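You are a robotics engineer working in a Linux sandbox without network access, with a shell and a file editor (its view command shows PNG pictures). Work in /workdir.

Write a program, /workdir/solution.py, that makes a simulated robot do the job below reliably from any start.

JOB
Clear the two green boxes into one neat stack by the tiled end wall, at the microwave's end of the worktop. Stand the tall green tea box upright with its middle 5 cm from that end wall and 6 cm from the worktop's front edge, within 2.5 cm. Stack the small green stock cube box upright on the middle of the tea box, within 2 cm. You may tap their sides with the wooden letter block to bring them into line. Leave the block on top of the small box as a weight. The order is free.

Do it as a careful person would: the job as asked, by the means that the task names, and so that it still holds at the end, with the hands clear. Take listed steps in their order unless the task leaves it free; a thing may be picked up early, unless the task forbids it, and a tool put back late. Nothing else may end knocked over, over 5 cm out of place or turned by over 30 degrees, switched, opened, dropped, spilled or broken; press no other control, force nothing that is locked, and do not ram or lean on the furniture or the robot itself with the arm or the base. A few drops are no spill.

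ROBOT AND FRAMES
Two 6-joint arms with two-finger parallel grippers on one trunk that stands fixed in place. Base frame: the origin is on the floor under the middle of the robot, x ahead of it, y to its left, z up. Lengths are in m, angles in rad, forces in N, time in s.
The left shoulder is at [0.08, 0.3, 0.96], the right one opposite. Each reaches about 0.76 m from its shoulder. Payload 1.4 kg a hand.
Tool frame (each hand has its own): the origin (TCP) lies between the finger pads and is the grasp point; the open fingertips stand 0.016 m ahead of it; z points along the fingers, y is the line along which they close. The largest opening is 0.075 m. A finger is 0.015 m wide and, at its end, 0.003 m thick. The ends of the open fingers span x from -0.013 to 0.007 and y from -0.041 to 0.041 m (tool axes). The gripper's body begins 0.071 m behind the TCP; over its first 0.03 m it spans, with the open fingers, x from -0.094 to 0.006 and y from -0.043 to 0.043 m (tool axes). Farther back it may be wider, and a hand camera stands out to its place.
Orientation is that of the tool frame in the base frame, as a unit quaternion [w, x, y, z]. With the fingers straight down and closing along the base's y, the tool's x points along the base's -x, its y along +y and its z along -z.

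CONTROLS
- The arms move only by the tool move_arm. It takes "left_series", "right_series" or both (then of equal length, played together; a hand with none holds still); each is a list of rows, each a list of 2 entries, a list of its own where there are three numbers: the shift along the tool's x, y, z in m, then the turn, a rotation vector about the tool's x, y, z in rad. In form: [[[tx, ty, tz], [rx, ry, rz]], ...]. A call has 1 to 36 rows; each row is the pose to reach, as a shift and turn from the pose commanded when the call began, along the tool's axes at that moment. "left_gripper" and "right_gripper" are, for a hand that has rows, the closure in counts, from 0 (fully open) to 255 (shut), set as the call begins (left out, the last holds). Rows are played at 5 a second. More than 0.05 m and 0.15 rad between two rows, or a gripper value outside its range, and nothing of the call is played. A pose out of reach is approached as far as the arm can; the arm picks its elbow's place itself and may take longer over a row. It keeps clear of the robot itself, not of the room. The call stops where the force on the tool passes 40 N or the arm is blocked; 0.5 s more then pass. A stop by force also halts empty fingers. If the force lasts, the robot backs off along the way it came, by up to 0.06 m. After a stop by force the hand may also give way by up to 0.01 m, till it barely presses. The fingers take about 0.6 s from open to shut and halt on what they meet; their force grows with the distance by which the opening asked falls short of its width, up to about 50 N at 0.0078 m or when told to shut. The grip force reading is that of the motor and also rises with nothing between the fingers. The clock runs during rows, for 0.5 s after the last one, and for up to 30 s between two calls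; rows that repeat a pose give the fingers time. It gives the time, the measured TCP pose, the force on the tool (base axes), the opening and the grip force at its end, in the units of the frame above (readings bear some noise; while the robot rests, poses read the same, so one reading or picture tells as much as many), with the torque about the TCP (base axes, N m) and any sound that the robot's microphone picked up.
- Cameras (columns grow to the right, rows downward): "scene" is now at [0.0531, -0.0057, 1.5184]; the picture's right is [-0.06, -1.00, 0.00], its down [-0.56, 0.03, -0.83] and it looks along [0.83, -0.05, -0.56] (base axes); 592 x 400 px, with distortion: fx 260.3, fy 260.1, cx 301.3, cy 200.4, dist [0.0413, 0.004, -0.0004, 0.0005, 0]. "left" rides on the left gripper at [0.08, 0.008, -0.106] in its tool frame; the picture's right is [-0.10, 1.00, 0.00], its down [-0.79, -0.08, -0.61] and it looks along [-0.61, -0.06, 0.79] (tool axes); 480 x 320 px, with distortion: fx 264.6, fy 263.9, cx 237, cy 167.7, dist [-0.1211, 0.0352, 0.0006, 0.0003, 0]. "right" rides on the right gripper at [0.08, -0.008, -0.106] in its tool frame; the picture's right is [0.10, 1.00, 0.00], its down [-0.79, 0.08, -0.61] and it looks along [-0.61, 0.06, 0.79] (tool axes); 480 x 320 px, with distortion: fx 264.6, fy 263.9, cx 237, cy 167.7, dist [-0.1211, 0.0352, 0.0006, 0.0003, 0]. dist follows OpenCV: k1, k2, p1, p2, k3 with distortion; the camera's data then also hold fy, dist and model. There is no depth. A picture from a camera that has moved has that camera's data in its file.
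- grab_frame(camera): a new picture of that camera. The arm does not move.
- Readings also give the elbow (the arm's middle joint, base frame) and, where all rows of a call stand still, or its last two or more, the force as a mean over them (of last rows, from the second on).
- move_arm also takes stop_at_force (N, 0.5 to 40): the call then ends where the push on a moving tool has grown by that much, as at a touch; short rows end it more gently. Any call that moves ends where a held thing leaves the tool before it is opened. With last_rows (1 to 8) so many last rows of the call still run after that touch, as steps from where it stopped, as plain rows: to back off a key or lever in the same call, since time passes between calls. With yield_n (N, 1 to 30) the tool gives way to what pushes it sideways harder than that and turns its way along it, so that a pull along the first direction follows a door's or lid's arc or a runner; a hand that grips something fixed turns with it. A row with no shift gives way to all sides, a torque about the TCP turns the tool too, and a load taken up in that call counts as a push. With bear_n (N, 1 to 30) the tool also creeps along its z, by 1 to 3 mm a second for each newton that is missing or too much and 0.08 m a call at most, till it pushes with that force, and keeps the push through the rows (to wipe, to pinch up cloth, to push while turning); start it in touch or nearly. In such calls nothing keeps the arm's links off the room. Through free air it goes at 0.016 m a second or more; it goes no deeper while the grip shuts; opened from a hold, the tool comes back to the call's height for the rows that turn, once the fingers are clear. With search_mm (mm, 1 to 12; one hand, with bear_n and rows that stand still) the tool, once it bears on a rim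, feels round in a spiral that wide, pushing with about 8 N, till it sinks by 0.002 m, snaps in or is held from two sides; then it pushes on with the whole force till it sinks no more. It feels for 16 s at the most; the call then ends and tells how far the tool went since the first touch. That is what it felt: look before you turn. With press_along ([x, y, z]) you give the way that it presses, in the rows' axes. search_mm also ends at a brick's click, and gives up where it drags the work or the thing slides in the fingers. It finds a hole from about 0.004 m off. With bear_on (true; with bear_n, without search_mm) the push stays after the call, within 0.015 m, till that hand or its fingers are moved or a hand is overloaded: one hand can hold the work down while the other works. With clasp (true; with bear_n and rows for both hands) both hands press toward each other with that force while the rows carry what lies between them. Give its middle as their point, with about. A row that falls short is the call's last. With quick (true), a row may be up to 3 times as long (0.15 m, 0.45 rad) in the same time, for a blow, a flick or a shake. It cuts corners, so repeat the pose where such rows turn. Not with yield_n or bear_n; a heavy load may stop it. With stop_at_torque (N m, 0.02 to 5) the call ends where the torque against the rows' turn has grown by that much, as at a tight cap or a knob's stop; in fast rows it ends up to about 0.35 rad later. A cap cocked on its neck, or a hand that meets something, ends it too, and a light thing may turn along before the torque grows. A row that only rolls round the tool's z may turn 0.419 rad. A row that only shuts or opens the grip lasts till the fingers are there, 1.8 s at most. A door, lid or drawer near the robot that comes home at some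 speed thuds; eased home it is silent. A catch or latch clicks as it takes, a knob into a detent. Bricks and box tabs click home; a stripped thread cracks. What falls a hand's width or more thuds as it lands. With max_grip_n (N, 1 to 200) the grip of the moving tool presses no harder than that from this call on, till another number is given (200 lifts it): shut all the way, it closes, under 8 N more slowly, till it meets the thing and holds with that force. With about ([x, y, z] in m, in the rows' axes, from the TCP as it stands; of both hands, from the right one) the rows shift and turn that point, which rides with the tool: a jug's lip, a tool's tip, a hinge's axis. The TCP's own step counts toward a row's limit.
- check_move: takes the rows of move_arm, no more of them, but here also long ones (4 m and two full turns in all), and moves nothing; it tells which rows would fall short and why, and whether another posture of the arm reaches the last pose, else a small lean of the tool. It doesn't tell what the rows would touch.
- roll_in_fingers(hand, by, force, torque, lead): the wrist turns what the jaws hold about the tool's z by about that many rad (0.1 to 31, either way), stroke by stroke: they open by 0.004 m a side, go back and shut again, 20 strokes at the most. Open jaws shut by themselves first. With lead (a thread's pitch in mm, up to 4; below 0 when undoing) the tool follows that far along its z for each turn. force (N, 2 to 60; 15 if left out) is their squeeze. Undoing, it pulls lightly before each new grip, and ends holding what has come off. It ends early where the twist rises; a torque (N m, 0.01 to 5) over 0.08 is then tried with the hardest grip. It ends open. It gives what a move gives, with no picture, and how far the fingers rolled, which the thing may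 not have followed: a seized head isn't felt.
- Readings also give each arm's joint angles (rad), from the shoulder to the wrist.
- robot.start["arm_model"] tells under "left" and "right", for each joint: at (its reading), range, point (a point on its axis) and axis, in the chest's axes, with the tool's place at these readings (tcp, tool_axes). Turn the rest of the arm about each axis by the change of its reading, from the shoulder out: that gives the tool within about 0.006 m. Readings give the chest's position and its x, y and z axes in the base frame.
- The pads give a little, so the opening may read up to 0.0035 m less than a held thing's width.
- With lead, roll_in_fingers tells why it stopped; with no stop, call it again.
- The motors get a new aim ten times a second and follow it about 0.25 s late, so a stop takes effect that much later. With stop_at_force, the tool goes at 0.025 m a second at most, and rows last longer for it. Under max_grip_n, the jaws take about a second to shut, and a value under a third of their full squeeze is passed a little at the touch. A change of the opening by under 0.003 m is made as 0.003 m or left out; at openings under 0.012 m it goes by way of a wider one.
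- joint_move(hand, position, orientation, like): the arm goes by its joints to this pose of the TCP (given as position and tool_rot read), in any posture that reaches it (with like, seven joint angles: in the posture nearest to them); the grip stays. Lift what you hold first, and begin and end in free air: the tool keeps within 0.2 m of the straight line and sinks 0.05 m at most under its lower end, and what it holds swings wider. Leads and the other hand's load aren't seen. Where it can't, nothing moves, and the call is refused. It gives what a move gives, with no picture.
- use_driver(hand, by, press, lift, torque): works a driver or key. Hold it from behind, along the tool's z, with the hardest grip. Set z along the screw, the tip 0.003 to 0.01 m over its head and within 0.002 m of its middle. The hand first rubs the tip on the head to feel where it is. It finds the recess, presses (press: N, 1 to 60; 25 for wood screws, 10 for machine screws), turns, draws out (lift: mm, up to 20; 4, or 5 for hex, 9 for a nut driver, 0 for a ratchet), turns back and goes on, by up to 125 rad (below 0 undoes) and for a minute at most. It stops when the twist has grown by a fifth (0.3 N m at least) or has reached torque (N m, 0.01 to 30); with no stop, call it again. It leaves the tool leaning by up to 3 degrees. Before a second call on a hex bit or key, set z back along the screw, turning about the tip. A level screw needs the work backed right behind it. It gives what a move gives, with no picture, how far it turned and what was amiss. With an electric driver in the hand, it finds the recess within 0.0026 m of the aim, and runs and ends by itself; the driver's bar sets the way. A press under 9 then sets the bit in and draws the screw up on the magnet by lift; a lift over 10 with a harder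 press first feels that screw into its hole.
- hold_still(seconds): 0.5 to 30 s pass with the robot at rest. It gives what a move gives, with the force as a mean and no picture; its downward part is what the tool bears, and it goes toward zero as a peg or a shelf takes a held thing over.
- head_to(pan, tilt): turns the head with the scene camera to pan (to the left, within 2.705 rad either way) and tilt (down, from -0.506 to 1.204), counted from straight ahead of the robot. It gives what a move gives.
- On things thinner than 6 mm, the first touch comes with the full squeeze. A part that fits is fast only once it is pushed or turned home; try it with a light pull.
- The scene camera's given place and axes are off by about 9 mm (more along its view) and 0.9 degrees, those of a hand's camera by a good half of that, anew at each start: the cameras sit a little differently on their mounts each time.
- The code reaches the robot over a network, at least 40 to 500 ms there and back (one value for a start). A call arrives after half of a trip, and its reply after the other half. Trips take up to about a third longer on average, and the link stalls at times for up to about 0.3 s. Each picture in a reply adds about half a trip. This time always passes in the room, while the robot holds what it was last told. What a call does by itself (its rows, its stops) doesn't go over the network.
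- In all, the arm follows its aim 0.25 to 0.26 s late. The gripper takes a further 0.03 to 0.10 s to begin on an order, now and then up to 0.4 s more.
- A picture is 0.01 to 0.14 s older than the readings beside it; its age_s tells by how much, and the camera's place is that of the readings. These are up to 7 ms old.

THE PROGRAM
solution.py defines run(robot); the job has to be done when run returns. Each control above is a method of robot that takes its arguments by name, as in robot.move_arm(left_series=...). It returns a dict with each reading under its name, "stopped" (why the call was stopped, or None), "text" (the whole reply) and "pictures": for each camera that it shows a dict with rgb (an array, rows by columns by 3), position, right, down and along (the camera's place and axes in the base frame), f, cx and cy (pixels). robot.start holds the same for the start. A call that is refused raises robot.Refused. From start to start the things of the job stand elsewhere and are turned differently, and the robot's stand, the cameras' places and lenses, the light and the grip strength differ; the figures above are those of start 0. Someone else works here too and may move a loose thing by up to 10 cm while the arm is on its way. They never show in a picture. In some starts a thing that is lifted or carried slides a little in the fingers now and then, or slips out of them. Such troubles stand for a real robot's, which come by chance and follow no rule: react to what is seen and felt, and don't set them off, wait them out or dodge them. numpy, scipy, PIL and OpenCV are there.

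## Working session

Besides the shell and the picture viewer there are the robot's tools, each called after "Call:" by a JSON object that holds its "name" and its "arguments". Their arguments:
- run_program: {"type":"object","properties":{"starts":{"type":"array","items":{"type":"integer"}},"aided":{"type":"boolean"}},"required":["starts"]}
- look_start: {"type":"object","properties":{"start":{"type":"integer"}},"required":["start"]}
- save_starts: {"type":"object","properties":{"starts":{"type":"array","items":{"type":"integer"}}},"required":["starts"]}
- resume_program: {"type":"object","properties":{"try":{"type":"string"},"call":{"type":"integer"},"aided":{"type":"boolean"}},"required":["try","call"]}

Start 0 reads:
time_s: 0.0
left_position: [0.3987, 0.3026, 0.8853]
left_tool_rot: [0.003, 0.001, 1.0, 0.003]
left_ft_force: [0.2, 0.0, 0.0]
left_torque: [-0.02, -0.02, 0.03]
left_opening: 0.075
left_grasp_force: 0.1
left_joint angles: [-0.003, 0.464, 0.0, 1.628, 1.042, 1.576, -0.005]
left_elbow: [0.1981, 0.3, 1.1961]
right_position: [0.397, -0.3009, 0.8844]
right_tool_rot: [0.0, 0.0, 1.0, 0.003]
right_ft_force: [-0.5, 0.3, -0.4]
right_torque: [0.06, 0.01, 0.04]
right_opening: 0.075
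right_grasp_force: 0.0
right_joint angles: [-0.005, 0.468, 0.0, 1.628, 1.045, 1.564, -0.005]
right_elbow: [0.199, -0.3009, 1.1961]
chest position: [-0.0, 0.0001, 0.96]
chest axes: [[1.0, 0.0, 0.0], [0.0, 1.0, 0.0], [0.0, 0.0, 1.0]]
head pan, tilt: [-0.058, 0.592]
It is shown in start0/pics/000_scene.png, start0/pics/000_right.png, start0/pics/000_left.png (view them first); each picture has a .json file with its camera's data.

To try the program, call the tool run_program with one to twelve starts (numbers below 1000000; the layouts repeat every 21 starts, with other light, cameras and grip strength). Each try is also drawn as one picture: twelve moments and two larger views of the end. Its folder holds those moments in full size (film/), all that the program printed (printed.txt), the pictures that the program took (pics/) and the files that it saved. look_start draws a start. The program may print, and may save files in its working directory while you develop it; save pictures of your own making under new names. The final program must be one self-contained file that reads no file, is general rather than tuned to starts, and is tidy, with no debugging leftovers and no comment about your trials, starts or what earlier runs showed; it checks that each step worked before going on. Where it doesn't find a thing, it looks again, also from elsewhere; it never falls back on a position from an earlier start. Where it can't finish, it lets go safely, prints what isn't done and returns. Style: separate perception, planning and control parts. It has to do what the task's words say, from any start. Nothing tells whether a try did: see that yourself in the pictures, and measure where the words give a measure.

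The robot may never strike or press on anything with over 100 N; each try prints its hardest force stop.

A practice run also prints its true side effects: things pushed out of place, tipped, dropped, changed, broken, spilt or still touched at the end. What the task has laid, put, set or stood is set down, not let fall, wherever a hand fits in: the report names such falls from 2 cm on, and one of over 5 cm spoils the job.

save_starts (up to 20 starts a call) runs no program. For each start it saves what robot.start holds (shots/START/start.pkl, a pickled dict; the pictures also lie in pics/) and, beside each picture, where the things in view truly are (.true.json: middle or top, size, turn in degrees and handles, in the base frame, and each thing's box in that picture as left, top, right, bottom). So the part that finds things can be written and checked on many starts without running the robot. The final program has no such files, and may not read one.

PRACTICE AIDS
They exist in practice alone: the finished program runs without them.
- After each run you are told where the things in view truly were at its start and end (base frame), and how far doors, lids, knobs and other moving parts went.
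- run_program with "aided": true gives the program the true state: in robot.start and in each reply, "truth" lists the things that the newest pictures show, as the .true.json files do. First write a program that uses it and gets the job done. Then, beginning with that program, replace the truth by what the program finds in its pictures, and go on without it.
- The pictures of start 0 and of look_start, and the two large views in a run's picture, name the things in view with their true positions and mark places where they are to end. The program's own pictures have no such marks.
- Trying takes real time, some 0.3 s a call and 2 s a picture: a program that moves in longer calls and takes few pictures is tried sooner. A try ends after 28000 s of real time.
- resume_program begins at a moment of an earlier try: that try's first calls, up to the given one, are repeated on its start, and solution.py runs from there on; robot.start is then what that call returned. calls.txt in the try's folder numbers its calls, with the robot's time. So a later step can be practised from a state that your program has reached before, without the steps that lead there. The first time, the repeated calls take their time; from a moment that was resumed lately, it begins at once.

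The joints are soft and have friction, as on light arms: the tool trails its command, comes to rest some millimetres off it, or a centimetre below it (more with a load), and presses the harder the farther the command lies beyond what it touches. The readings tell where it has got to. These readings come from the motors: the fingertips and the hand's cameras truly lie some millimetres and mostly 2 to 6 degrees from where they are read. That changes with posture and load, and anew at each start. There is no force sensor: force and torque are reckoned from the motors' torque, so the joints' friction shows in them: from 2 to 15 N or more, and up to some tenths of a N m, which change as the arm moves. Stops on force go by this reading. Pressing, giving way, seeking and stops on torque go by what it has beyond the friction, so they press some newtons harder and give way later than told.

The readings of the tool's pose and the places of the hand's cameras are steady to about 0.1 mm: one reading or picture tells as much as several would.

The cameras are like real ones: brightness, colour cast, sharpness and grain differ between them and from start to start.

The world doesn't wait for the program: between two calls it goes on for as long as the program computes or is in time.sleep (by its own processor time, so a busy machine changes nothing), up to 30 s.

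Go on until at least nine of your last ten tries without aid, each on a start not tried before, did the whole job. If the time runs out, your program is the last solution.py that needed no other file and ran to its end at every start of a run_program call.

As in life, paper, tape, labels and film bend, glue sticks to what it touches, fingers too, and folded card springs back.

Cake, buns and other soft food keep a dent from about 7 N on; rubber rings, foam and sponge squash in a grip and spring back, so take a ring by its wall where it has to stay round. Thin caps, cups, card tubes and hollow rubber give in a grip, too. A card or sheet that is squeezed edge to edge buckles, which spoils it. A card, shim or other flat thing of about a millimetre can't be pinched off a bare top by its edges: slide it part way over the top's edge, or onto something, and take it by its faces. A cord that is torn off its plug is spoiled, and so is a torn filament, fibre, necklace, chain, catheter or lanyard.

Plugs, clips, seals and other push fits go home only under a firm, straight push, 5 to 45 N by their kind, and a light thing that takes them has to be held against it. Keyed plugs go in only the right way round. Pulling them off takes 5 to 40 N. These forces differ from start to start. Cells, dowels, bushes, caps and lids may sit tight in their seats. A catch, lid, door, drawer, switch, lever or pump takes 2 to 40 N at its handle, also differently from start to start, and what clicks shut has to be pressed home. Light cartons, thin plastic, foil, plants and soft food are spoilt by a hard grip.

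```bash
cd /workdir; ls -laR . | head -50; cat start0/pics/*.json; nproc; free -g; python3 -V
```

```text
.:
total 16
drwxr-xr-x  4 agent agent 4096 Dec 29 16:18 .
drwxr-xr-x 22 root  root  4096 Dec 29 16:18 ..
drwxr-xr-x  2 agent agent 4096 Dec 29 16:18 pics
drwxr-xr-x  3 agent agent 4096 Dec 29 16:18 start0

./pics:
total 8
drwxr-xr-x 2 agent agent 4096 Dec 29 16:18 .
drwxr-xr-x 4 agent agent 4096 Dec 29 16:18 ..

./start0:
total 12
drwxr-xr-x 3 agent agent 4096 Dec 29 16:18 .
drwxr-xr-x 4 agent agent 4096 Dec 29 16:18 ..
drwxr-xr-x 2 agent agent 4096 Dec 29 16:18 pics

./start0/pics:
total 848
drwxr-xr-x 2 agent agent   4096 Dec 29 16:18 .
drwxr-xr-x 3 agent agent   4096 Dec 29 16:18 ..
-rw-r--r-- 1 agent agent    276 Jan  1  1970 000_left.json
-rw-r--r-- 1 agent agent 214907 Jan  1  1970 000_left.png
-rw-r--r-- 1 agent agent    275 Jan  1  1970 000_right.json
-rw-r--r-- 1 agent agent 220694 Jan  1  1970 000_right.png
-rw-r--r-- 1 agent agent    276 Jan  1  1970 000_scene.json
-rw-r--r-- 1 agent agent 406420 Jan  1  1970 000_scene.png
{"position": [0.3174, 0.3089, 0.9907], "right": [0.0977, 0.9952, 0.0055], "down": [0.7828, -0.0803, 0.6171], "along": [0.6146, -0.056, -0.7868], "f": 264.6, "cx": 237.0, "cy": 167.7, "fy": 263.9, "dist": [-0.1211, 0.0352, 0.0006, 0.0003, 0], "model": "radial", "age_s": 0.044}{"position": [0.3163, -0.3095, 0.9893], "right": [-0.0994, 0.9951, 0.0057], "down": [0.7872, 0.075, 0.612], "along": [0.6086, 0.0654, -0.7908], "f": 264.6, "cx": 237.0, "cy": 167.7, "fy": 263.9, "dist": [-0.1211, 0.0352, 0.0006, 0.0003, 0], "model": "radial", "age_s": 0.047}{"position": [0.0531, -0.0057, 1.5184], "right": [-0.058, -0.9983, 0.0], "down": [-0.5573, 0.0324, -0.8297], "along": [0.8283, -0.0481, -0.5583], "f": 260.3, "cx": 301.3, "cy": 200.4, "fy": 260.1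, "dist": [0.0413, 0.004, -0.0004, 0.0005, 0], "model": "radial", "age_s": 0.029}2
               total        used        free      shared  buff/cache   available
Mem:               3           0           3           0           0           3
Swap:              0           0           0
Python 3.13.15
```

View /workdir/start0/pics/000_scene.png

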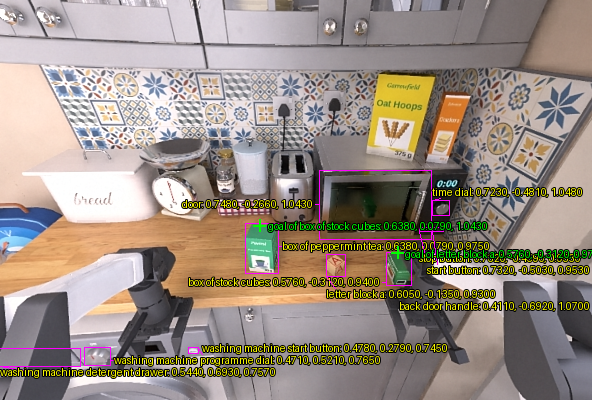

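View /workdir/start0/pics/000_right.png

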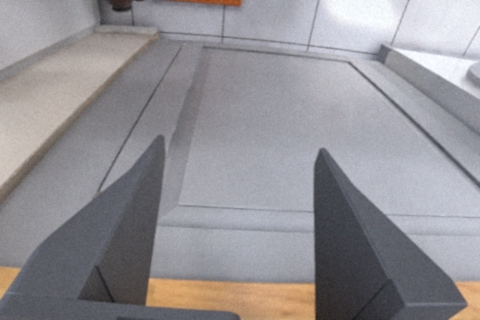

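View /workdir/start0/pics/000_left.png

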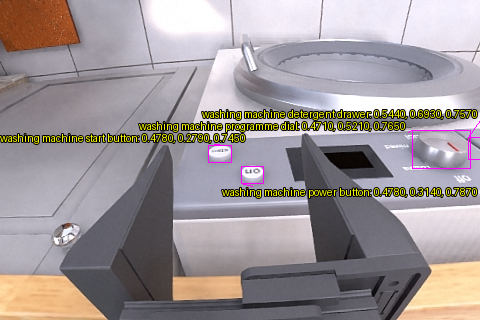

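Call:
{"name": "save_starts", "arguments": {"starts": [0,1,2,3,4,5,6,7,8,9,10,11,12,13,14,15,16,17,18,19]}}

```text
shots/0: start.pkl, pics/000_scene.true.json, pics/000_right.true.json, pics/000_left.true.json
shots/1: start.pkl, pics/000_scene.true.json, pics/000_right.true.json, pics/000_left.true.json
shots/2: start.pkl, pics/000_scene.true.json, pics/000_right.true.json, pics/000_left.true.json
shots/3: start.pkl, pics/000_scene.true.json, pics/000_right.true.json, pics/000_left.true.json
shots/4: start.pkl, pics/000_scene.true.json, pics/000_right.true.json, pics/000_left.true.json
shots/5: start.pkl, pics/000_scene.true.json, pics/000_right.true.json, pics/000_left.true.json
shots/6: start.pkl, pics/000_scene.true.json, pics/000_right.true.json, pics/000_left.true.json
shots/7: start.pkl, pics/000_scene.true.json, pics/000_right.true.json, pics/000_left.true.json
shots/8: start.pkl, pics/000_scene.true.json, pics/000_right.true.json, pics/000_left.true.json
shots/9: start.pkl, pics/000_scene.true.json, pics/000_right.true.json, pics/000_left.true.json
shots/10: start.pkl, pics/000_scene.true.json, pics/000_right.true.json, pics/000_left.true.json
shots/11: start.pkl, pics/000_scene.true.json, pics/000_right.true.json, pics/000_left.true.json
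shots/12: start.pkl, pics/000_scene.true.json, pics/000_right.true.json, pics/000_left.true.json
shots/13: start.pkl, pics/000_scene.true.json, pics/000_right.true.json, pics/000_left.true.json
shots/14: start.pkl, pics/000_scene.true.json, pics/000_right.true.json, pics/000_left.true.json
shots/15: start.pkl, pics/000_scene.true.json, pics/000_right.true.json, pics/000_left.true.json
shots/16: start.pkl, pics/000_scene.true.json, pics/000_right.true.json, pics/000_left.true.json
shots/17: start.pkl, pics/000_scene.true.json, pics/000_right.true.json, pics/000_left.true.json
shots/18: start.pkl, pics/000_scene.true.json, pics/000_right.true.json, pics/000_left.true.json
shots/19: start.pkl, pics/000_scene.true.json, pics/000_right.true.json, pics/000_left.true.json
```

Call:
{"name": "look_start", "arguments": {"start": 1}}

```text
time_s: 0.0
left_position: [0.3965, 0.3021, 0.8853]
left_tool_rot: [0.0, 0.001, 1.0, 0.003]
left_ft_force: [-0.1, -0.9, 0.7]
left_torque: [0.0, 0.03, -0.02]
left_opening: 0.075
left_grasp_force: 0.1
left_joint angles: [-0.003, 0.466, 0.0, 1.627, 1.049, 1.576, -0.005]
left_elbow: [0.1989, 0.2999, 1.1961]
right_position: [0.3973, -0.301, 0.8842]
right_tool_rot: [0.001, 0.0, 1.0, 0.002]
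right_ft_force: [-0.1, -0.5, -0.4]
right_torque: [0.01, -0.01, 0.02]
right_opening: 0.075
right_grasp_force: 0.0
right_joint angles: [-0.003, 0.468, 0.0, 1.628, 1.044, 1.567, -0.003]
right_elbow: [0.199, -0.3008, 1.196]
chest position: [-0.0, 0.0002, 0.96]
chest axes: [[1.0, 0.0, 0.0], [0.0, 1.0, 0.0], [0.0, 0.0, 1.0]]
head pan, tilt: [-0.433, 0.838]
pictures: runs/002_start1/pics/000_scene.png, runs/002_start1/pics/000_right.png, runs/002_start1/pics/000_left.png
```

```bash
cd /workdir; ls shots/0 shots/0/pics; cat shots/0/pics/000_scene.true.json; echo; python3 -c "
import pickle
s=pickle.load(open('shots/0/start.pkl','rb'))
for k,v in s.items():
    if k=='pictures':
        for c,p in v.items(): print(c,{a:(b if a!='rgb' else b.shape) for a,b in p.items()})
    else: print(k,v)
"; pip list 2>/dev/null
```

```text
shots/0:
pics
start.pkl

shots/0/pics:
000_left.json
000_left.png
000_left.true.json
000_right.json
000_right.png
000_right.true.json
000_scene.json
000_scene.png
000_scene.true.json
{"time_s": 0.0, "things": [{"name": "box of peppermint tea", "centre": [0.638, 0.079, 0.975], "size": [0.075, 0.065, 0.13], "yaw": -100.0, "tilt": 0, "foot_top_z": [0.91, 1.04], "box": [245, 223, 278, 273]}, {"name": "worktop over the washer", "top": [0.831, 0.154, 0.91], "size": [0.582, 1.352], "yaw": -180.0}, {"name": "box of stock cubes", "centre": [0.576, -0.312, 0.94], "size": [0.07, 0.04, 0.06], "yaw": -180.0, "tilt": 0, "foot_top_z": [0.91, 0.97], "box": [386, 252, 411, 285]}, {"name": "letter block a", "centre": [0.605, -0.135, 0.93], "size": [0.04, 0.04, 0.04], "yaw": -53.0, "tilt": 0, "foot_top_z": [0.91, 0.95], "box": [326, 254, 345, 276]}, {"name": "washing machine power button", "centre": [0.478, 0.314, 0.787], "handles": [[0.475, 0.314, 0.787]], "moves": "slides",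 "axis": [1.0, 0.0, 0.0], "now": -0.0, "shut_open": [0.0, 0.003]}, {"name": "washing machine start button", "centre": [0.478, 0.279, 0.745], "handles": [[0.475, 0.279, 0.745]], "moves": "slides", "axis": [1.0, 0.0, 0.0], "now": -0.0, "shut_open": [0.0, 0.003], "box": [188, 347, 198, 353]}, {"name": "washing machine programme dial", "centre": [0.471, 0.521, 0.765], "handles": [[0.469, 0.521, 0.765]], "moves": "turns", "axis": [1.0, 0.0, 0.0], "pivot": [0.481, 0.521, 0.765], "now": 0.0, "shut_open": [0.0, 240.0], "box": [84, 347, 110, 365]}, {"name": "stop button", "centre": [0.732, -0.459, 0.953], "handles": [[0.73, -0.459, 0.953]], "moves": "slides", "axis": [1.0, 0.0, 0.0], "now": -0.0, "shut_open": [0.0, 0.002], "box": [419, 227, 430, 231]}, {"name": "door", "centre": [0.748, -0.266, 1.043], "handles": [[0.696, -0.396, 1.043]], "moves": "turns", "axis": [0.0, 0.0, -1.0], "pivot": [0.734, -0.109, 1.037], "now": 0.0, "shut_open": [0.0, 100.0], "box": [319, 170, 431, 239]}, {"name": "start button", "centre": [0.732, -0.503, 0.953], "handles": [[0.73, -0.503, 0.953]], "moves": "slides", "axis": [1.0, 0.0, 0.0], "now": -0.0, "shut_open": [0.0, 0.002], "box": [432, 227, 443, 231]}, {"name": "time dial", "centre": [0.723, -0.481, 1.048], "handles": [[0.72, -0.481, 1.048]], "moves": "turns", "axis": [1.0, 0.0, 0.0], "pivot": [0.734, -0.481, 1.048], "now": 0.0, "shut_open": [0.0, 330.0], "box": [432, 200, 449, 215]}, {"name": "back door handle", "centre": [0.411, -0.692, 1.07], "handles": [[0.385, -0.686, 1.07]], "moves": "turns", "axis": [0.0, -1.0, 0.0], "pivot": [0.45, -0.72, 1.07], "now": -0.0, "shut_open": [0.0, 40.0], "box": [601, 264, 610, 277]}, {"name": "washing machine detergent drawer", "centre": [0.544, 0.693, 0.757], "handles": [[0.457, 0.691, 0.745]], "moves": "slides",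 "axis": [-1.0, 0.0, 0.0], "now": 0.0, "shut_open": [0.0, 0.16], "box": [-10, 348, 80, 366]}]}
stopped None
text time_s: 0.0
left_position: [0.3987, 0.3026, 0.8853]
left_tool_rot: [0.003, 0.001, 1.0, 0.003]
left_ft_force: [0.2, 0.0, 0.0]
left_torque: [-0.02, -0.02, 0.03]
left_opening: 0.075
left_grasp_force: 0.1
left_joint angles: [-0.003, 0.464, 0.0, 1.628, 1.042, 1.576, -0.005]
left_elbow: [0.1981, 0.3, 1.1961]
right_position: [0.397, -0.3009, 0.8844]
right_tool_rot: [0.0, 0.0, 1.0, 0.003]
right_ft_force: [-0.5, 0.3, -0.4]
right_torque: [0.06, 0.01, 0.04]
right_opening: 0.075
right_grasp_force: 0.0
right_joint angles: [-0.005, 0.468, 0.0, 1.628, 1.045, 1.564, -0.005]
right_elbow: [0.199, -0.3009, 1.1961]
chest position: [-0.0, 0.0001, 0.96]
chest axes: [[1.0, 0.0, 0.0], [0.0, 1.0, 0.0], [0.0, 0.0, 1.0]]
head pan, tilt: [-0.058, 0.592]
time_s 0.0
left_position [0.3987, 0.3026, 0.8853]
left_tool_rot [0.003, 0.001, 1.0, 0.003]
left_ft_force [0.2, 0.0, 0.0]
left_torque [-0.02, -0.02, 0.03]
left_opening 0.075
left_grasp_force 0.1
left_joint angles [-0.003, 0.464, 0.0, 1.628, 1.042, 1.576, -0.005]
left_elbow [0.1981, 0.3, 1.1961]
right_position [0.397, -0.3009, 0.8844]
right_tool_rot [0.0, 0.0, 1.0, 0.003]
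right_ft_force [-0.5, 0.3, -0.4]
right_torque [0.06, 0.01, 0.04]
right_opening 0.075
right_grasp_force 0.0
right_joint angles [-0.005, 0.468, 0.0, 1.628, 1.045, 1.564, -0.005]
right_elbow [0.199, -0.3009, 1.1961]
chest position [-0.0, 0.0001, 0.96]
chest axes [[1.0, 0.0, 0.0], [0.0, 1.0, 0.0], [0.0, 0.0, 1.0]]
head pan, tilt [-0.058, 0.592]
scene {'position': array([ 0.0531, -0.0057,  1.5184]), 'right': array([-0.058 , -0.9983,  0.    ]), 'down': array([-0.5573,  0.0324, -0.8297]), 'along': array([ 0.8283, -0.0481, -0.5583]), 'f': 260.3, 'cx': 301.3, 'cy': 200.4, 'fy': 260.1, 'dist': array([ 0.0413,  0.004 , -0.0004,  0.0005,  0.    ]), 'model': 'radial', 'age_s': 0.029, 'rgb': (400, 592, 3)}
right {'position': array([ 0.3163, -0.3095,  0.9893]), 'right': array([-0.0994,  0.9951,  0.0057]), 'down': array([0.7872, 0.075 , 0.612 ]), 'along': array([ 0.6086,  0.0654, -0.7908]), 'f': 264.6, 'cx': 237.0, 'cy': 167.7, 'fy': 263.9, 'dist': array([-0.1211,  0.0352,  0.0006,  0.0003,  0.    ]), 'model': 'radial', 'age_s': 0.047, 'rgb': (320, 480, 3)}
left {'position': array([0.3174, 0.3089, 0.9907]), 'right': array([0.0977, 0.9952, 0.0055]), 'down': array([ 0.7828, -0.0803,  0.6171]), 'along': array([ 0.6146, -0.056 , -0.7868]), 'f': 264.6, 'cx': 237.0, 'cy': 167.7, 'fy': 263.9, 'dist': array([-0.1211,  0.0352,  0.0006,  0.0003,  0.    ]), 'model': 'radial', 'age_s': 0.044, 'rgb': (320, 480, 3)}
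arm_model {'left': {'at': [-0.00367, 0.46496, 0.0, 1.62769, 1.04144, 1.57638, -0.00541], 'range': [[-2.58309, 3.01942], [-1.53589, 2.05949], [0.0, 0.0], [0.03491, 3.05433], [-1.53589, 1.53589], [0.03491, 3.10669], [-2.05949, 2.05949]], 'point': [[0.06, 0.3, -0.0409], [0.08, 0.3, 0.0], [0.08, 0.3, 0.0], [0.1984, 0.3005, 0.236], [0.4407, 0.3014, 0.1659], [0.4807, 0.3015, 0.0922], [0.4415, 0.3016, 0.0566]], 'axis': [[0.0, 0.0, -1.0], [-0.0037, 1.0, 0.0], [0.0, 0.0, 0.0], [-0.0037, 1.0, 0.0], [-0.0037, 1.0, 0.0], [1.0, 0.0037, 0.0075], [-0.0075, -0.0057, 1.0]], 'slides': [False, False, False, False, False, False, False], 'tcp': [0.3985, 0.3024, -0.0747], 'tool_axes': [[-1.0, 0.0018, -0.0075], [0.0017, 1.0, 0.0057], [0.0075, 0.0057, -1.0]]}, 'right': {'at': [-0.00524, 0.46862, 0.0, 1.62752, 1.04563, 1.56451, -0.00541], 'range': [[-2.58309, 3.01942], [-1.53589, 2.05949], [0.0, 0.0], [0.03491, 3.05433], [-1.53589, 1.53589], [0.03491, 3.10669], [-2.05949, 2.05949]], 'point': [[0.06, -0.3, -0.0409], [0.08, -0.3001, 0.0], [0.08, -0.3001, 0.0], [0.1992, -0.3007, 0.2355], [0.4413, -0.302, 0.1646], [0.4808, -0.3022, 0.0906], [0.4412, -0.3018, 0.0553]], 'axis': [[0.0, 0.0, 1.0], [0.0052, 1.0, 0.0], [0.0, 0.0, 0.0], [0.0052, 1.0, 0.0], [0.0052, 1.0, 0.0], [-1.0, 0.0052, 0.0003], [-0.0003, 0.0063, -1.0]], 'slides': [False, False, False, False, False, False, False], 'tcp': [0.3972, -0.3009, -0.0757], 'tool_axes': [[-1.0, -0.0003, 0.0003], [-0.0003, 1.0, 0.0063], [-0.0003, 0.0063, -1.0]]}}
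```

View /workdir/runs/002_start1/pics/000_scene.png

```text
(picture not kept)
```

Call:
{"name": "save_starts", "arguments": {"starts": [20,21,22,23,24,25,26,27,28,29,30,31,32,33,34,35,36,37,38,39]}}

```text
shots/20: start.pkl, pics/000_scene.true.json, pics/000_right.true.json, pics/000_left.true.json
shots/21: start.pkl, pics/000_scene.true.json, pics/000_right.true.json, pics/000_left.true.json
shots/22: start.pkl, pics/000_scene.true.json, pics/000_right.true.json, pics/000_left.true.json
shots/23: start.pkl, pics/000_scene.true.json, pics/000_right.true.json, pics/000_left.true.json
shots/24: start.pkl, pics/000_scene.true.json, pics/000_right.true.json, pics/000_left.true.json
shots/25: start.pkl, pics/000_scene.true.json, pics/000_right.true.json, pics/000_left.true.json
shots/26: start.pkl, pics/000_scene.true.json, pics/000_right.true.json, pics/000_left.true.json
shots/27: start.pkl, pics/000_scene.true.json, pics/000_right.true.json, pics/000_left.true.json
shots/28: start.pkl, pics/000_scene.true.json, pics/000_right.true.json, pics/000_left.true.json
shots/29: start.pkl, pics/000_scene.true.json, pics/000_right.true.json, pics/000_left.true.json
shots/30: start.pkl, pics/000_scene.true.json, pics/000_right.true.json, pics/000_left.true.json
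shots/31: start.pkl, pics/000_scene.true.json, pics/000_right.true.json, pics/000_left.true.json
shots/32: start.pkl, pics/000_scene.true.json, pics/000_right.true.json, pics/000_left.true.json
shots/33: start.pkl, pics/000_scene.true.json, pics/000_right.true.json, pics/000_left.true.json
shots/34: start.pkl, pics/000_scene.true.json, pics/000_right.true.json, pics/000_left.true.json
shots/35: start.pkl, pics/000_scene.true.json, pics/000_right.true.json, pics/000_left.true.json
shots/36: start.pkl, pics/000_scene.true.json, pics/000_right.true.json, pics/000_left.true.json
shots/37: start.pkl, pics/000_scene.true.json, pics/000_right.true.json, pics/000_left.true.json
shots/38: start.pkl, pics/000_scene.true.json, pics/000_right.true.json, pics/000_left.true.json
shots/39: start.pkl, pics/000_scene.true.json, pics/000_right.true.json, pics/000_left.true.json
```

```bash
cd /workdir; cat > tab.py <<'E'
import json,pickle,glob
for i in range(40):
    s=pickle.load(open(f'shots/{i}/start.pkl','rb'))
    T={}
    for c in('scene','left','right'):
        for t in json.load(open(f'shots/{i}/pics/000_{c}.true.json'))['things']: T[t['name']]=t
    print(i,'head',s['head pan, tilt'],'R',s['right_position'],'chest',s['chest position'], 'f',s['pictures']['scene']['f'],s['pictures']['right']['f'])
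    for n in T:
        t=T[n]
        if 'size' in t: print('    ',n,t.get('centre',t.get('top')),t['size'],t['yaw'],t.get('tilt'))
        elif n in('door',): print('    ',n,t['centre'])
E
python3 tab.py
```

```text
0 head [-0.058, 0.592] R [0.397, -0.3009, 0.8844] chest [-0.0, 0.0001, 0.96] f 260.3 264.6
     box of peppermint tea [0.638, 0.079, 0.975] [0.075, 0.065, 0.13] -100.0 0
     worktop over the washer [0.831, 0.154, 0.91] [0.582, 1.352] -180.0 None
     box of stock cubes [0.576, -0.312, 0.94] [0.07, 0.04, 0.06] -180.0 0
     letter block a [0.605, -0.135, 0.93] [0.04, 0.04, 0.04] -53.0 0
     door [0.748, -0.266, 1.043]
1 head [-0.433, 0.838] R [0.3973, -0.301, 0.8842] chest [-0.0, 0.0002, 0.96] f 291.4 264.6
     box of peppermint tea [0.651, 0.034, 0.975] [0.075, 0.065, 0.13] -175.0 0
     worktop over the washer [0.831, 0.154, 0.91] [0.582, 1.352] -180.0 None
     box of stock cubes [0.582, -0.416, 0.94] [0.07, 0.04, 0.06] -180.0 0
     letter block a [0.583, -0.169, 0.93] [0.04, 0.04, 0.04] 61.0 0
     door [0.748, -0.266, 1.043]
2 head [-0.469, 0.953] R [0.3972, -0.3011, 0.8846] chest [-0.0, 0.0, 0.96] f 284.3 264.6
     box of peppermint tea [0.583, 0.033, 0.975] [0.075, 0.065, 0.13] 180.0 0
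     worktop over the washer [0.781, 0.154, 0.91] [0.582, 1.352] -180.0 None
     letter block a [0.542, -0.173, 0.93] [0.04, 0.04, 0.04] -117.0 0
     door [0.698, -0.266, 1.043]
3 head [-0.374, 0.932] R [0.3992, -0.2998, 0.8846] chest [0.0002, -0.0001, 0.9601] f 296.1 264.6
     box of peppermint tea [0.608, 0.115, 0.975] [0.075, 0.065, 0.13] 9.0 0
     worktop over the washer [0.781, 0.204, 0.91] [0.582, 1.352] -180.0 None
     box of stock cubes [0.584, -0.312, 0.94] [0.07, 0.04, 0.06] -180.0 0
     letter block a [0.541, -0.047, 0.93] [0.04, 0.04, 0.04] -81.0 0
     door [0.698, -0.216, 1.043]
4 head [-0.04, 0.627] R [0.397, -0.2998, 0.8846] chest [0.0, -0.0001, 0.96] f 218.3 264.6
     box of peppermint tea [0.633, 0.151, 0.975] [0.075, 0.065, 0.13] 175.0 0
     box of stock cubes [0.582, -0.391, 0.94] [0.07, 0.04, 0.06] -180.0 0
     letter block a [0.603, -0.084, 0.93] [0.04, 0.04, 0.04] 163.0 0
     door [0.748, -0.266, 1.043]
5 head [-0.429, 0.595] R [0.3992, -0.3031, 0.8844] chest [-0.0001, -0.0, 0.9599] f 267.2 264.6
     box of peppermint tea [0.658, 0.073, 0.975] [0.075, 0.065, 0.13] 98.0 0
     worktop over the washer [0.831, 0.154, 0.91] [0.582, 1.352] -180.0 None
     box of stock cubes [0.567, -0.33, 0.94] [0.07, 0.04, 0.06] -180.0 0
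     letter block a [0.626, -0.095, 0.93] [0.04, 0.04, 0.04] -164.0 0
     door [0.748, -0.266, 1.043]
6 head [-0.044, 0.895] R [0.3071, -0.3026, 0.8846] chest [0.0001, 0.0001, 0.96] f 218.2 264.6
     box of peppermint tea [0.61, 0.056, 0.975] [0.075, 0.065, 0.13] -85.0 0
     worktop over the washer [0.781, 0.204, 0.91] [0.582, 1.352] -180.0 None
     box of stock cubes [0.522, -0.228, 0.94] [0.07, 0.04, 0.06] -180.0 0
     letter block a [0.583, -0.087, 0.93] [0.04, 0.04, 0.04] -50.0 0
     door [0.698, -0.216, 1.043]
7 head [-0.414, 0.969] R [0.3967, -0.2971, 0.8842] chest [-0.0001, 0.0002, 0.96] f 246.5 264.6
     box of peppermint tea [0.637, 0.097, 0.975] [0.075, 0.065, 0.13] -86.0 0
     box of stock cubes [0.604, -0.274, 0.94] [0.07, 0.04, 0.06] -180.0 0
     letter block a [0.602, -0.111, 0.93] [0.04, 0.04, 0.04] 2.0 0
     door [0.748, -0.266, 1.043]
8 head [-0.089, 0.817] R [0.3978, -0.3009, 0.8848] chest [-0.0, -0.0, 0.96] f 229.8 264.6
     box of peppermint tea [0.617, 0.03, 0.975] [0.075, 0.065, 0.13] 89.0 0
     worktop over the washer [0.831, 0.154, 0.91] [0.582, 1.352] -180.0 None
     box of stock cubes [0.654, -0.196, 0.94] [0.07, 0.04, 0.06] -180.0 0
     letter block a [0.586, -0.068, 0.93] [0.04, 0.04, 0.04] 99.0 0
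     door [0.748, -0.266, 1.043]
9 head [-0.129, 0.651] R [0.3982, -0.298, 0.8848] chest [0.0001, 0.0001, 0.9601] f 241.6 264.6
     box of peppermint tea [0.597, 0.092, 0.975] [0.075, 0.065, 0.13] -180.0 0
     box of stock cubes [0.543, -0.285, 0.94] [0.07, 0.04, 0.06] -180.0 0
     letter block a [0.553, -0.14, 0.93] [0.04, 0.04, 0.04] 116.0 0
     door [0.698, -0.266, 1.043]
10 head [-0.29, 0.627] R [0.3988, -0.3011, 0.8845] chest [-0.0, -0.0001, 0.9599] f 243.3 264.6
     box of peppermint tea [0.66, 0.018, 0.975] [0.075, 0.065, 0.13] -10.0 0
     worktop over the washer [0.831, 0.154, 0.91] [0.582, 1.352] -180.0 None
     box of stock cubes [0.635, -0.209, 0.94] [0.07, 0.04, 0.06] -180.0 0
     letter block a [0.625, -0.132, 0.93] [0.04, 0.04, 0.04] 38.0 0
     door [0.748, -0.266, 1.043]
11 head [-0.476, 0.885] R [0.3972, -0.3031, 0.8843] chest [0.0001, -0.0001, 0.9599] f 285.3 264.6
     box of peppermint tea [0.627, 0.021, 0.975] [0.075, 0.065, 0.13] 170.0 0
     worktop over the washer [0.831, 0.154, 0.91] [0.582, 1.352] -180.0 None
     box of stock cubes [0.625, -0.346, 0.94] [0.07, 0.04, 0.06] -180.0 0
     letter block a [0.596, -0.184, 0.93] [0.04, 0.04, 0.04] -57.0 0
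     door [0.748, -0.266, 1.043]
12 head [-0.442, 0.763] R [0.3974, -0.3023, 0.884] chest [0.0, -0.0001, 0.9601] f 227.7 264.6
     box of peppermint tea [0.626, 0.007, 0.975] [0.075, 0.065, 0.13] -87.0 0
     worktop over the washer [0.781, 0.154, 0.91] [0.582, 1.352] -180.0 None
     letter block a [0.562, -0.107, 0.93] [0.04, 0.04, 0.04] -74.0 0
     door [0.698, -0.266, 1.043]
13 head [-0.34, 0.827] R [0.3982, -0.301, 0.8849] chest [-0.0002, 0.0001, 0.9602] f 234.5 264.6
     box of peppermint tea [0.62, 0.052, 0.975] [0.075, 0.065, 0.13] -83.0 0
     worktop over the washer [0.781, 0.154, 0.91] [0.582, 1.352] -180.0 None
     box of stock cubes [0.55, -0.255, 0.94] [0.07, 0.04, 0.06] -180.0 0
     letter block a [0.561, -0.128, 0.93] [0.04, 0.04, 0.04] 115.0 0
     door [0.698, -0.266, 1.043]
14 head [-0.272, 0.663] R [0.3941, -0.3007, 0.8842] chest [0.0001, -0.0001, 0.9602] f 256.0 264.6
     box of peppermint tea [0.666, 0.125, 0.975] [0.075, 0.065, 0.13] -90.0 0
     letter block a [0.636, -0.105, 0.93] [0.04, 0.04, 0.04] -75.0 0
     door [0.748, -0.266, 1.043]
15 head [-0.232, 0.775] R [0.3977, -0.3005, 0.8842] chest [0.0001, 0.0001, 0.9599] f 286.5 264.6
     box of peppermint tea [0.636, 0.004, 0.975] [0.075, 0.065, 0.13] 87.0 0
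     worktop over the washer [0.831, 0.154, 0.91] [0.582, 1.352] -180.0 None
     box of stock cubes [0.639, -0.313, 0.94] [0.07, 0.04, 0.06] -180.0 0
     letter block a [0.588, -0.113, 0.93] [0.04, 0.04, 0.04] -40.0 0
     door [0.748, -0.266, 1.043]
16 head [-0.349, 0.545] R [0.397, -0.3002, 0.8843] chest [-0.0001, 0.0001, 0.96] f 249.5 264.6
     box of peppermint tea [0.659, 0.116, 0.975] [0.075, 0.065, 0.13] 100.0 0
     box of stock cubes [0.684, -0.277, 0.94] [0.07, 0.04, 0.06] -180.0 0
     letter block a [0.596, -0.183, 0.93] [0.04, 0.04, 0.04] -27.0 0
     door [0.748, -0.266, 1.043]
17 head [-0.063, 0.88] R [0.3972, -0.2975, 0.8843] chest [-0.0, 0.0001, 0.96] f 228.9 264.6
     box of peppermint tea [0.67, 0.07, 0.975] [0.075, 0.065, 0.13] -99.0 0
     worktop over the washer [0.831, 0.154, 0.91] [0.582, 1.352] -180.0 None
     box of stock cubes [0.583, -0.31, 0.94] [0.07, 0.04, 0.06] -180.0 0
     letter block a [0.625, -0.214, 0.93] [0.04, 0.04, 0.04] 67.0 0
     door [0.748, -0.266, 1.043]
18 head [-0.188, 0.649] R [0.3033, -0.2982, 0.8844] chest [0.0001, 0.0001, 0.96] f 252.4 264.6
     box of peppermint tea [0.597, -0.014, 0.975] [0.075, 0.065, 0.13] 8.0 0
     worktop over the washer [0.781, 0.154, 0.91] [0.582, 1.352] -180.0 None
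     box of stock cubes [0.501, -0.241, 0.94] [0.07, 0.04, 0.06] -180.0 0
     letter block a [0.564, -0.123, 0.93] [0.04, 0.04, 0.04] 2.0 0
     door [0.698, -0.266, 1.043]
19 head [-0.087, 0.578] R [0.394, -0.3003, 0.8847] chest [0.0, -0.0001, 0.96] f 234.3 264.6
     box of peppermint tea [0.632, 0.055, 0.975] [0.075, 0.065, 0.13] -86.0 0
     worktop over the washer [0.831, 0.154, 0.91] [0.582, 1.352] -180.0 None
     box of stock cubes [0.564, -0.35, 0.94] [0.07, 0.04, 0.06] -180.0 0
     letter block a [0.595, -0.081, 0.93] [0.04, 0.04, 0.04] 51.0 0
     door [0.748, -0.266, 1.043]
20 head [-0.239, 0.616] R [0.3976, -0.3029, 0.8845] chest [-0.0001, -0.0, 0.9599] f 225.9 264.6
     box of peppermint tea [0.615, 0.082, 0.975] [0.075, 0.065, 0.13] -2.0 0
     worktop over the washer [0.831, 0.154, 0.91] [0.582, 1.352] -180.0 None
     letter block a [0.579, -0.142, 0.93] [0.04, 0.04, 0.04] -55.0 0
     door [0.748, -0.266, 1.043]
21 head [-0.113, 0.705] R [0.3971, -0.2971, 0.8843] chest [0.0, 0.0001, 0.96] f 233.8 264.6
     box of peppermint tea [0.638, 0.079, 0.975] [0.075, 0.065, 0.13] -100.0 0
     worktop over the washer [0.831, 0.154, 0.91] [0.582, 1.352] -180.0 None
     box of stock cubes [0.576, -0.312, 0.94] [0.07, 0.04, 0.06] -180.0 0
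     letter block a [0.605, -0.135, 0.93] [0.04, 0.04, 0.04] -53.0 0
     door [0.748, -0.266, 1.043]
22 head [-0.375, 0.78] R [0.3975, -0.3009, 0.8841] chest [-0.0001, -0.0001, 0.96] f 252.2 264.6
     box of peppermint tea [0.651, 0.034, 0.975] [0.075, 0.065, 0.13] -175.0 0
     worktop over the washer [0.831, 0.154, 0.91] [0.582, 1.352] -180.0 None
     box of stock cubes [0.582, -0.416, 0.94] [0.07, 0.04, 0.06] -180.0 0
     letter block a [0.583, -0.169, 0.93] [0.04, 0.04, 0.04] 61.0 0
     door [0.748, -0.266, 1.043]
23 head [-0.29, 0.749] R [0.3974, -0.3023, 0.8842] chest [-0.0001, 0.0001, 0.9601] f 237.8 264.6
     box of peppermint tea [0.583, 0.033, 0.975] [0.075, 0.065, 0.13] 180.0 0
     worktop over the washer [0.781, 0.154, 0.91] [0.582, 1.352] -180.0 None
     letter block a [0.542, -0.173, 0.93] [0.04, 0.04, 0.04] -117.0 0
     door [0.698, -0.266, 1.043]
24 head [-0.159, 0.955] R [0.3992, -0.2975, 0.8844] chest [0.0001, -0.0001, 0.96] f 294.9 264.6
     box of peppermint tea [0.608, 0.115, 0.975] [0.075, 0.065, 0.13] 9.0 0
     worktop over the washer [0.781, 0.204, 0.91] [0.582, 1.352] -180.0 None
     box of stock cubes [0.584, -0.312, 0.94] [0.07, 0.04, 0.06] -180.0 0
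     letter block a [0.541, -0.047, 0.93] [0.04, 0.04, 0.04] -81.0 0
     door [0.698, -0.216, 1.043]
25 head [-0.288, 0.642] R [0.397, -0.2998, 0.8848] chest [-0.0001, -0.0, 0.9598] f 228.0 264.6
     box of peppermint tea [0.633, 0.151, 0.975] [0.075, 0.065, 0.13] 175.0 0
     worktop over the washer [0.831, 0.154, 0.91] [0.582, 1.352] -180.0 None
     box of stock cubes [0.582, -0.391, 0.94] [0.07, 0.04, 0.06] -180.0 0
     letter block a [0.603, -0.084, 0.93] [0.04, 0.04, 0.04] 163.0 0
     door [0.748, -0.266, 1.043]
26 head [-0.276, 0.625] R [0.3993, -0.2994, 0.8847] chest [-0.0001, -0.0002, 0.9599] f 249.7 264.6
     box of peppermint tea [0.658, 0.073, 0.975] [0.075, 0.065, 0.13] 98.0 0
     worktop over the washer [0.831, 0.154, 0.91] [0.582, 1.352] -180.0 None
     box of stock cubes [0.567, -0.33, 0.94] [0.07, 0.04, 0.06] -180.0 0
     letter block a [0.626, -0.095, 0.93] [0.04, 0.04, 0.04] -164.0 0
     door [0.748, -0.266, 1.043]
27 head [-0.318, 0.93] R [0.3072, -0.3004, 0.8848] chest [0.0001, 0.0, 0.9599] f 276.2 264.6
     box of peppermint tea [0.61, 0.056, 0.975] [0.075, 0.065, 0.13] -85.0 0
     worktop over the washer [0.781, 0.204, 0.91] [0.582, 1.352] -180.0 None
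     box of stock cubes [0.522, -0.228, 0.94] [0.07, 0.04, 0.06] -180.0 0
     letter block a [0.583, -0.087, 0.93] [0.04, 0.04, 0.04] -50.0 0
     door [0.698, -0.216, 1.043]
28 head [-0.319, 0.641] R [0.3967, -0.3007, 0.8844] chest [-0.0, -0.0001, 0.9601] f 298.1 264.6
     box of peppermint tea [0.637, 0.097, 0.975] [0.075, 0.065, 0.13] -86.0 0
     box of stock cubes [0.604, -0.274, 0.94] [0.07, 0.04, 0.06] -180.0 0
     letter block a [0.602, -0.111, 0.93] [0.04, 0.04, 0.04] 2.0 0
     door [0.748, -0.266, 1.043]
29 head [-0.141, 0.574] R [0.3979, -0.3008, 0.8848] chest [-0.0001, -0.0, 0.9599] f 262.7 264.6
     box of peppermint tea [0.617, 0.03, 0.975] [0.075, 0.065, 0.13] 89.0 0
     worktop over the washer [0.831, 0.154, 0.91] [0.582, 1.352] -180.0 None
     box of stock cubes [0.654, -0.196, 0.94] [0.07, 0.04, 0.06] -180.0 0
     letter block a [0.586, -0.068, 0.93] [0.04, 0.04, 0.04] 99.0 0
     door [0.748, -0.266, 1.043]
30 head [-0.323, 0.656] R [0.398, -0.2986, 0.8844] chest [0.0002, 0.0002, 0.96] f 237.0 264.6
     box of peppermint tea [0.597, 0.092, 0.975] [0.075, 0.065, 0.13] -180.0 0
     box of stock cubes [0.543, -0.285, 0.94] [0.07, 0.04, 0.06] -180.0 0
     letter block a [0.553, -0.14, 0.93] [0.04, 0.04, 0.04] 116.0 0
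     door [0.698, -0.266, 1.043]
31 head [-0.058, 0.843] R [0.3991, -0.2972, 0.8844] chest [0.0001, -0.0, 0.9599] f 232.5 264.6
     box of peppermint tea [0.66, 0.018, 0.975] [0.075, 0.065, 0.13] -10.0 0
     worktop over the washer [0.831, 0.154, 0.91] [0.582, 1.352] -180.0 None
     box of stock cubes [0.635, -0.209, 0.94] [0.07, 0.04, 0.06] -180.0 0
     letter block a [0.625, -0.132, 0.93] [0.04, 0.04, 0.04] 38.0 0
     door [0.748, -0.266, 1.043]
32 head [-0.244, 0.752] R [0.3975, -0.2995, 0.8847] chest [0.0001, -0.0001, 0.9601] f 294.9 264.6
     box of peppermint tea [0.627, 0.021, 0.975] [0.075, 0.065, 0.13] 170.0 0
     worktop over the washer [0.831, 0.154, 0.91] [0.582, 1.352] -180.0 None
     box of stock cubes [0.625, -0.346, 0.94] [0.07, 0.04, 0.06] -180.0 0
     letter block a [0.596, -0.184, 0.93] [0.04, 0.04, 0.04] -57.0 0
     door [0.748, -0.266, 1.043]
33 head [-0.143, 0.648] R [0.3971, -0.2971, 0.8844] chest [-0.0, 0.0, 0.9601] f 217.3 264.6
     box of peppermint tea [0.626, 0.007, 0.975] [0.075, 0.065, 0.13] -87.0 0
     worktop over the washer [0.781, 0.154, 0.91] [0.582, 1.352] -180.0 None
     box of stock cubes [0.59, -0.39, 0.94] [0.07, 0.04, 0.06] -180.0 0
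     letter block a [0.562, -0.107, 0.93] [0.04, 0.04, 0.04] -74.0 0
     door [0.698, -0.266, 1.043]
34 head [-0.124, 0.941] R [0.398, -0.2973, 0.884] chest [-0.0, -0.0, 0.9601] f 219.0 264.6
     box of peppermint tea [0.62, 0.052, 0.975] [0.075, 0.065, 0.13] -83.0 0
     worktop over the washer [0.781, 0.154, 0.91] [0.582, 1.352] -180.0 None
     box of stock cubes [0.55, -0.255, 0.94] [0.07, 0.04, 0.06] -180.0 0
     letter block a [0.561, -0.128, 0.93] [0.04, 0.04, 0.04] 115.0 0
     door [0.698, -0.266, 1.043]
35 head [-0.351, 0.869] R [0.3941, -0.2978, 0.8841] chest [0.0, -0.0, 0.96] f 297.5 264.6
     box of peppermint tea [0.666, 0.125, 0.975] [0.075, 0.065, 0.13] -90.0 0
     letter block a [0.636, -0.105, 0.93] [0.04, 0.04, 0.04] -75.0 0
     door [0.748, -0.266, 1.043]
36 head [-0.305, 0.653] R [0.3976, -0.3004, 0.8843] chest [-0.0001, -0.0001, 0.96] f 279.4 264.6
     box of peppermint tea [0.636, 0.004, 0.975] [0.075, 0.065, 0.13] 87.0 0
     worktop over the washer [0.831, 0.154, 0.91] [0.582, 1.352] -180.0 None
     box of stock cubes [0.639, -0.313, 0.94] [0.07, 0.04, 0.06] -180.0 0
     letter block a [0.588, -0.113, 0.93] [0.04, 0.04, 0.04] -40.0 0
     door [0.748, -0.266, 1.043]
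37 head [-0.187, 0.745] R [0.3974, -0.3027, 0.8845] chest [0.0002, -0.0, 0.9601] f 304.8 264.6
     box of peppermint tea [0.659, 0.116, 0.975] [0.075, 0.065, 0.13] 100.0 0
     box of stock cubes [0.684, -0.277, 0.94] [0.07, 0.04, 0.06] -180.0 0
     letter block a [0.596, -0.183, 0.93] [0.04, 0.04, 0.04] -27.0 0
     door [0.748, -0.266, 1.043]
38 head [-0.291, 0.815] R [0.3972, -0.3008, 0.8848] chest [0.0001, 0.0001, 0.96] f 256.7 264.6
     box of peppermint tea [0.67, 0.07, 0.975] [0.075, 0.065, 0.13] -99.0 0
     worktop over the washer [0.831, 0.154, 0.91] [0.582, 1.352] -180.0 None
     box of stock cubes [0.583, -0.31, 0.94] [0.07, 0.04, 0.06] -180.0 0
     letter block a [0.625, -0.214, 0.93] [0.04, 0.04, 0.04] 67.0 0
     door [0.748, -0.266, 1.043]
39 head [-0.162, 0.686] R [0.3032, -0.3013, 0.8844] chest [0.0002, 0.0001, 0.96] f 280.8 264.6
     box of peppermint tea [0.597, -0.014, 0.975] [0.075, 0.065, 0.13] 8.0 0
     worktop over the washer [0.781, 0.154, 0.91] [0.582, 1.352] -180.0 None
     box of stock cubes [0.501, -0.241, 0.94] [0.07, 0.04, 0.06] -180.0 0
     letter block a [0.564, -0.123, 0.93] [0.04, 0.04, 0.04] 2.0 0
     door [0.698, -0.266, 1.043]
```

```bash
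cd /workdir; python3 -c "
from PIL import Image
import pickle
for k in range(2):
    W=Image.new('RGB',(592*3,400*4))
    for j in range(12):
        i=k*12+j
        s=pickle.load(open(f'shots/{i}/start.pkl','rb'))
        W.paste(Image.fromarray(s['pictures']['scene']['rgb']),(592*(j%3),400*(j//3)))
    W.save(f'pics/m{k}.png')
s=pickle.load(open(f'shots/0/start.pkl','rb'))
Image.fromarray(s['pictures']['scene']['rgb']).resize((1776,1200),Image.LANCZOS).save('pics/s0.png')
"
```

```text
(no output)
```

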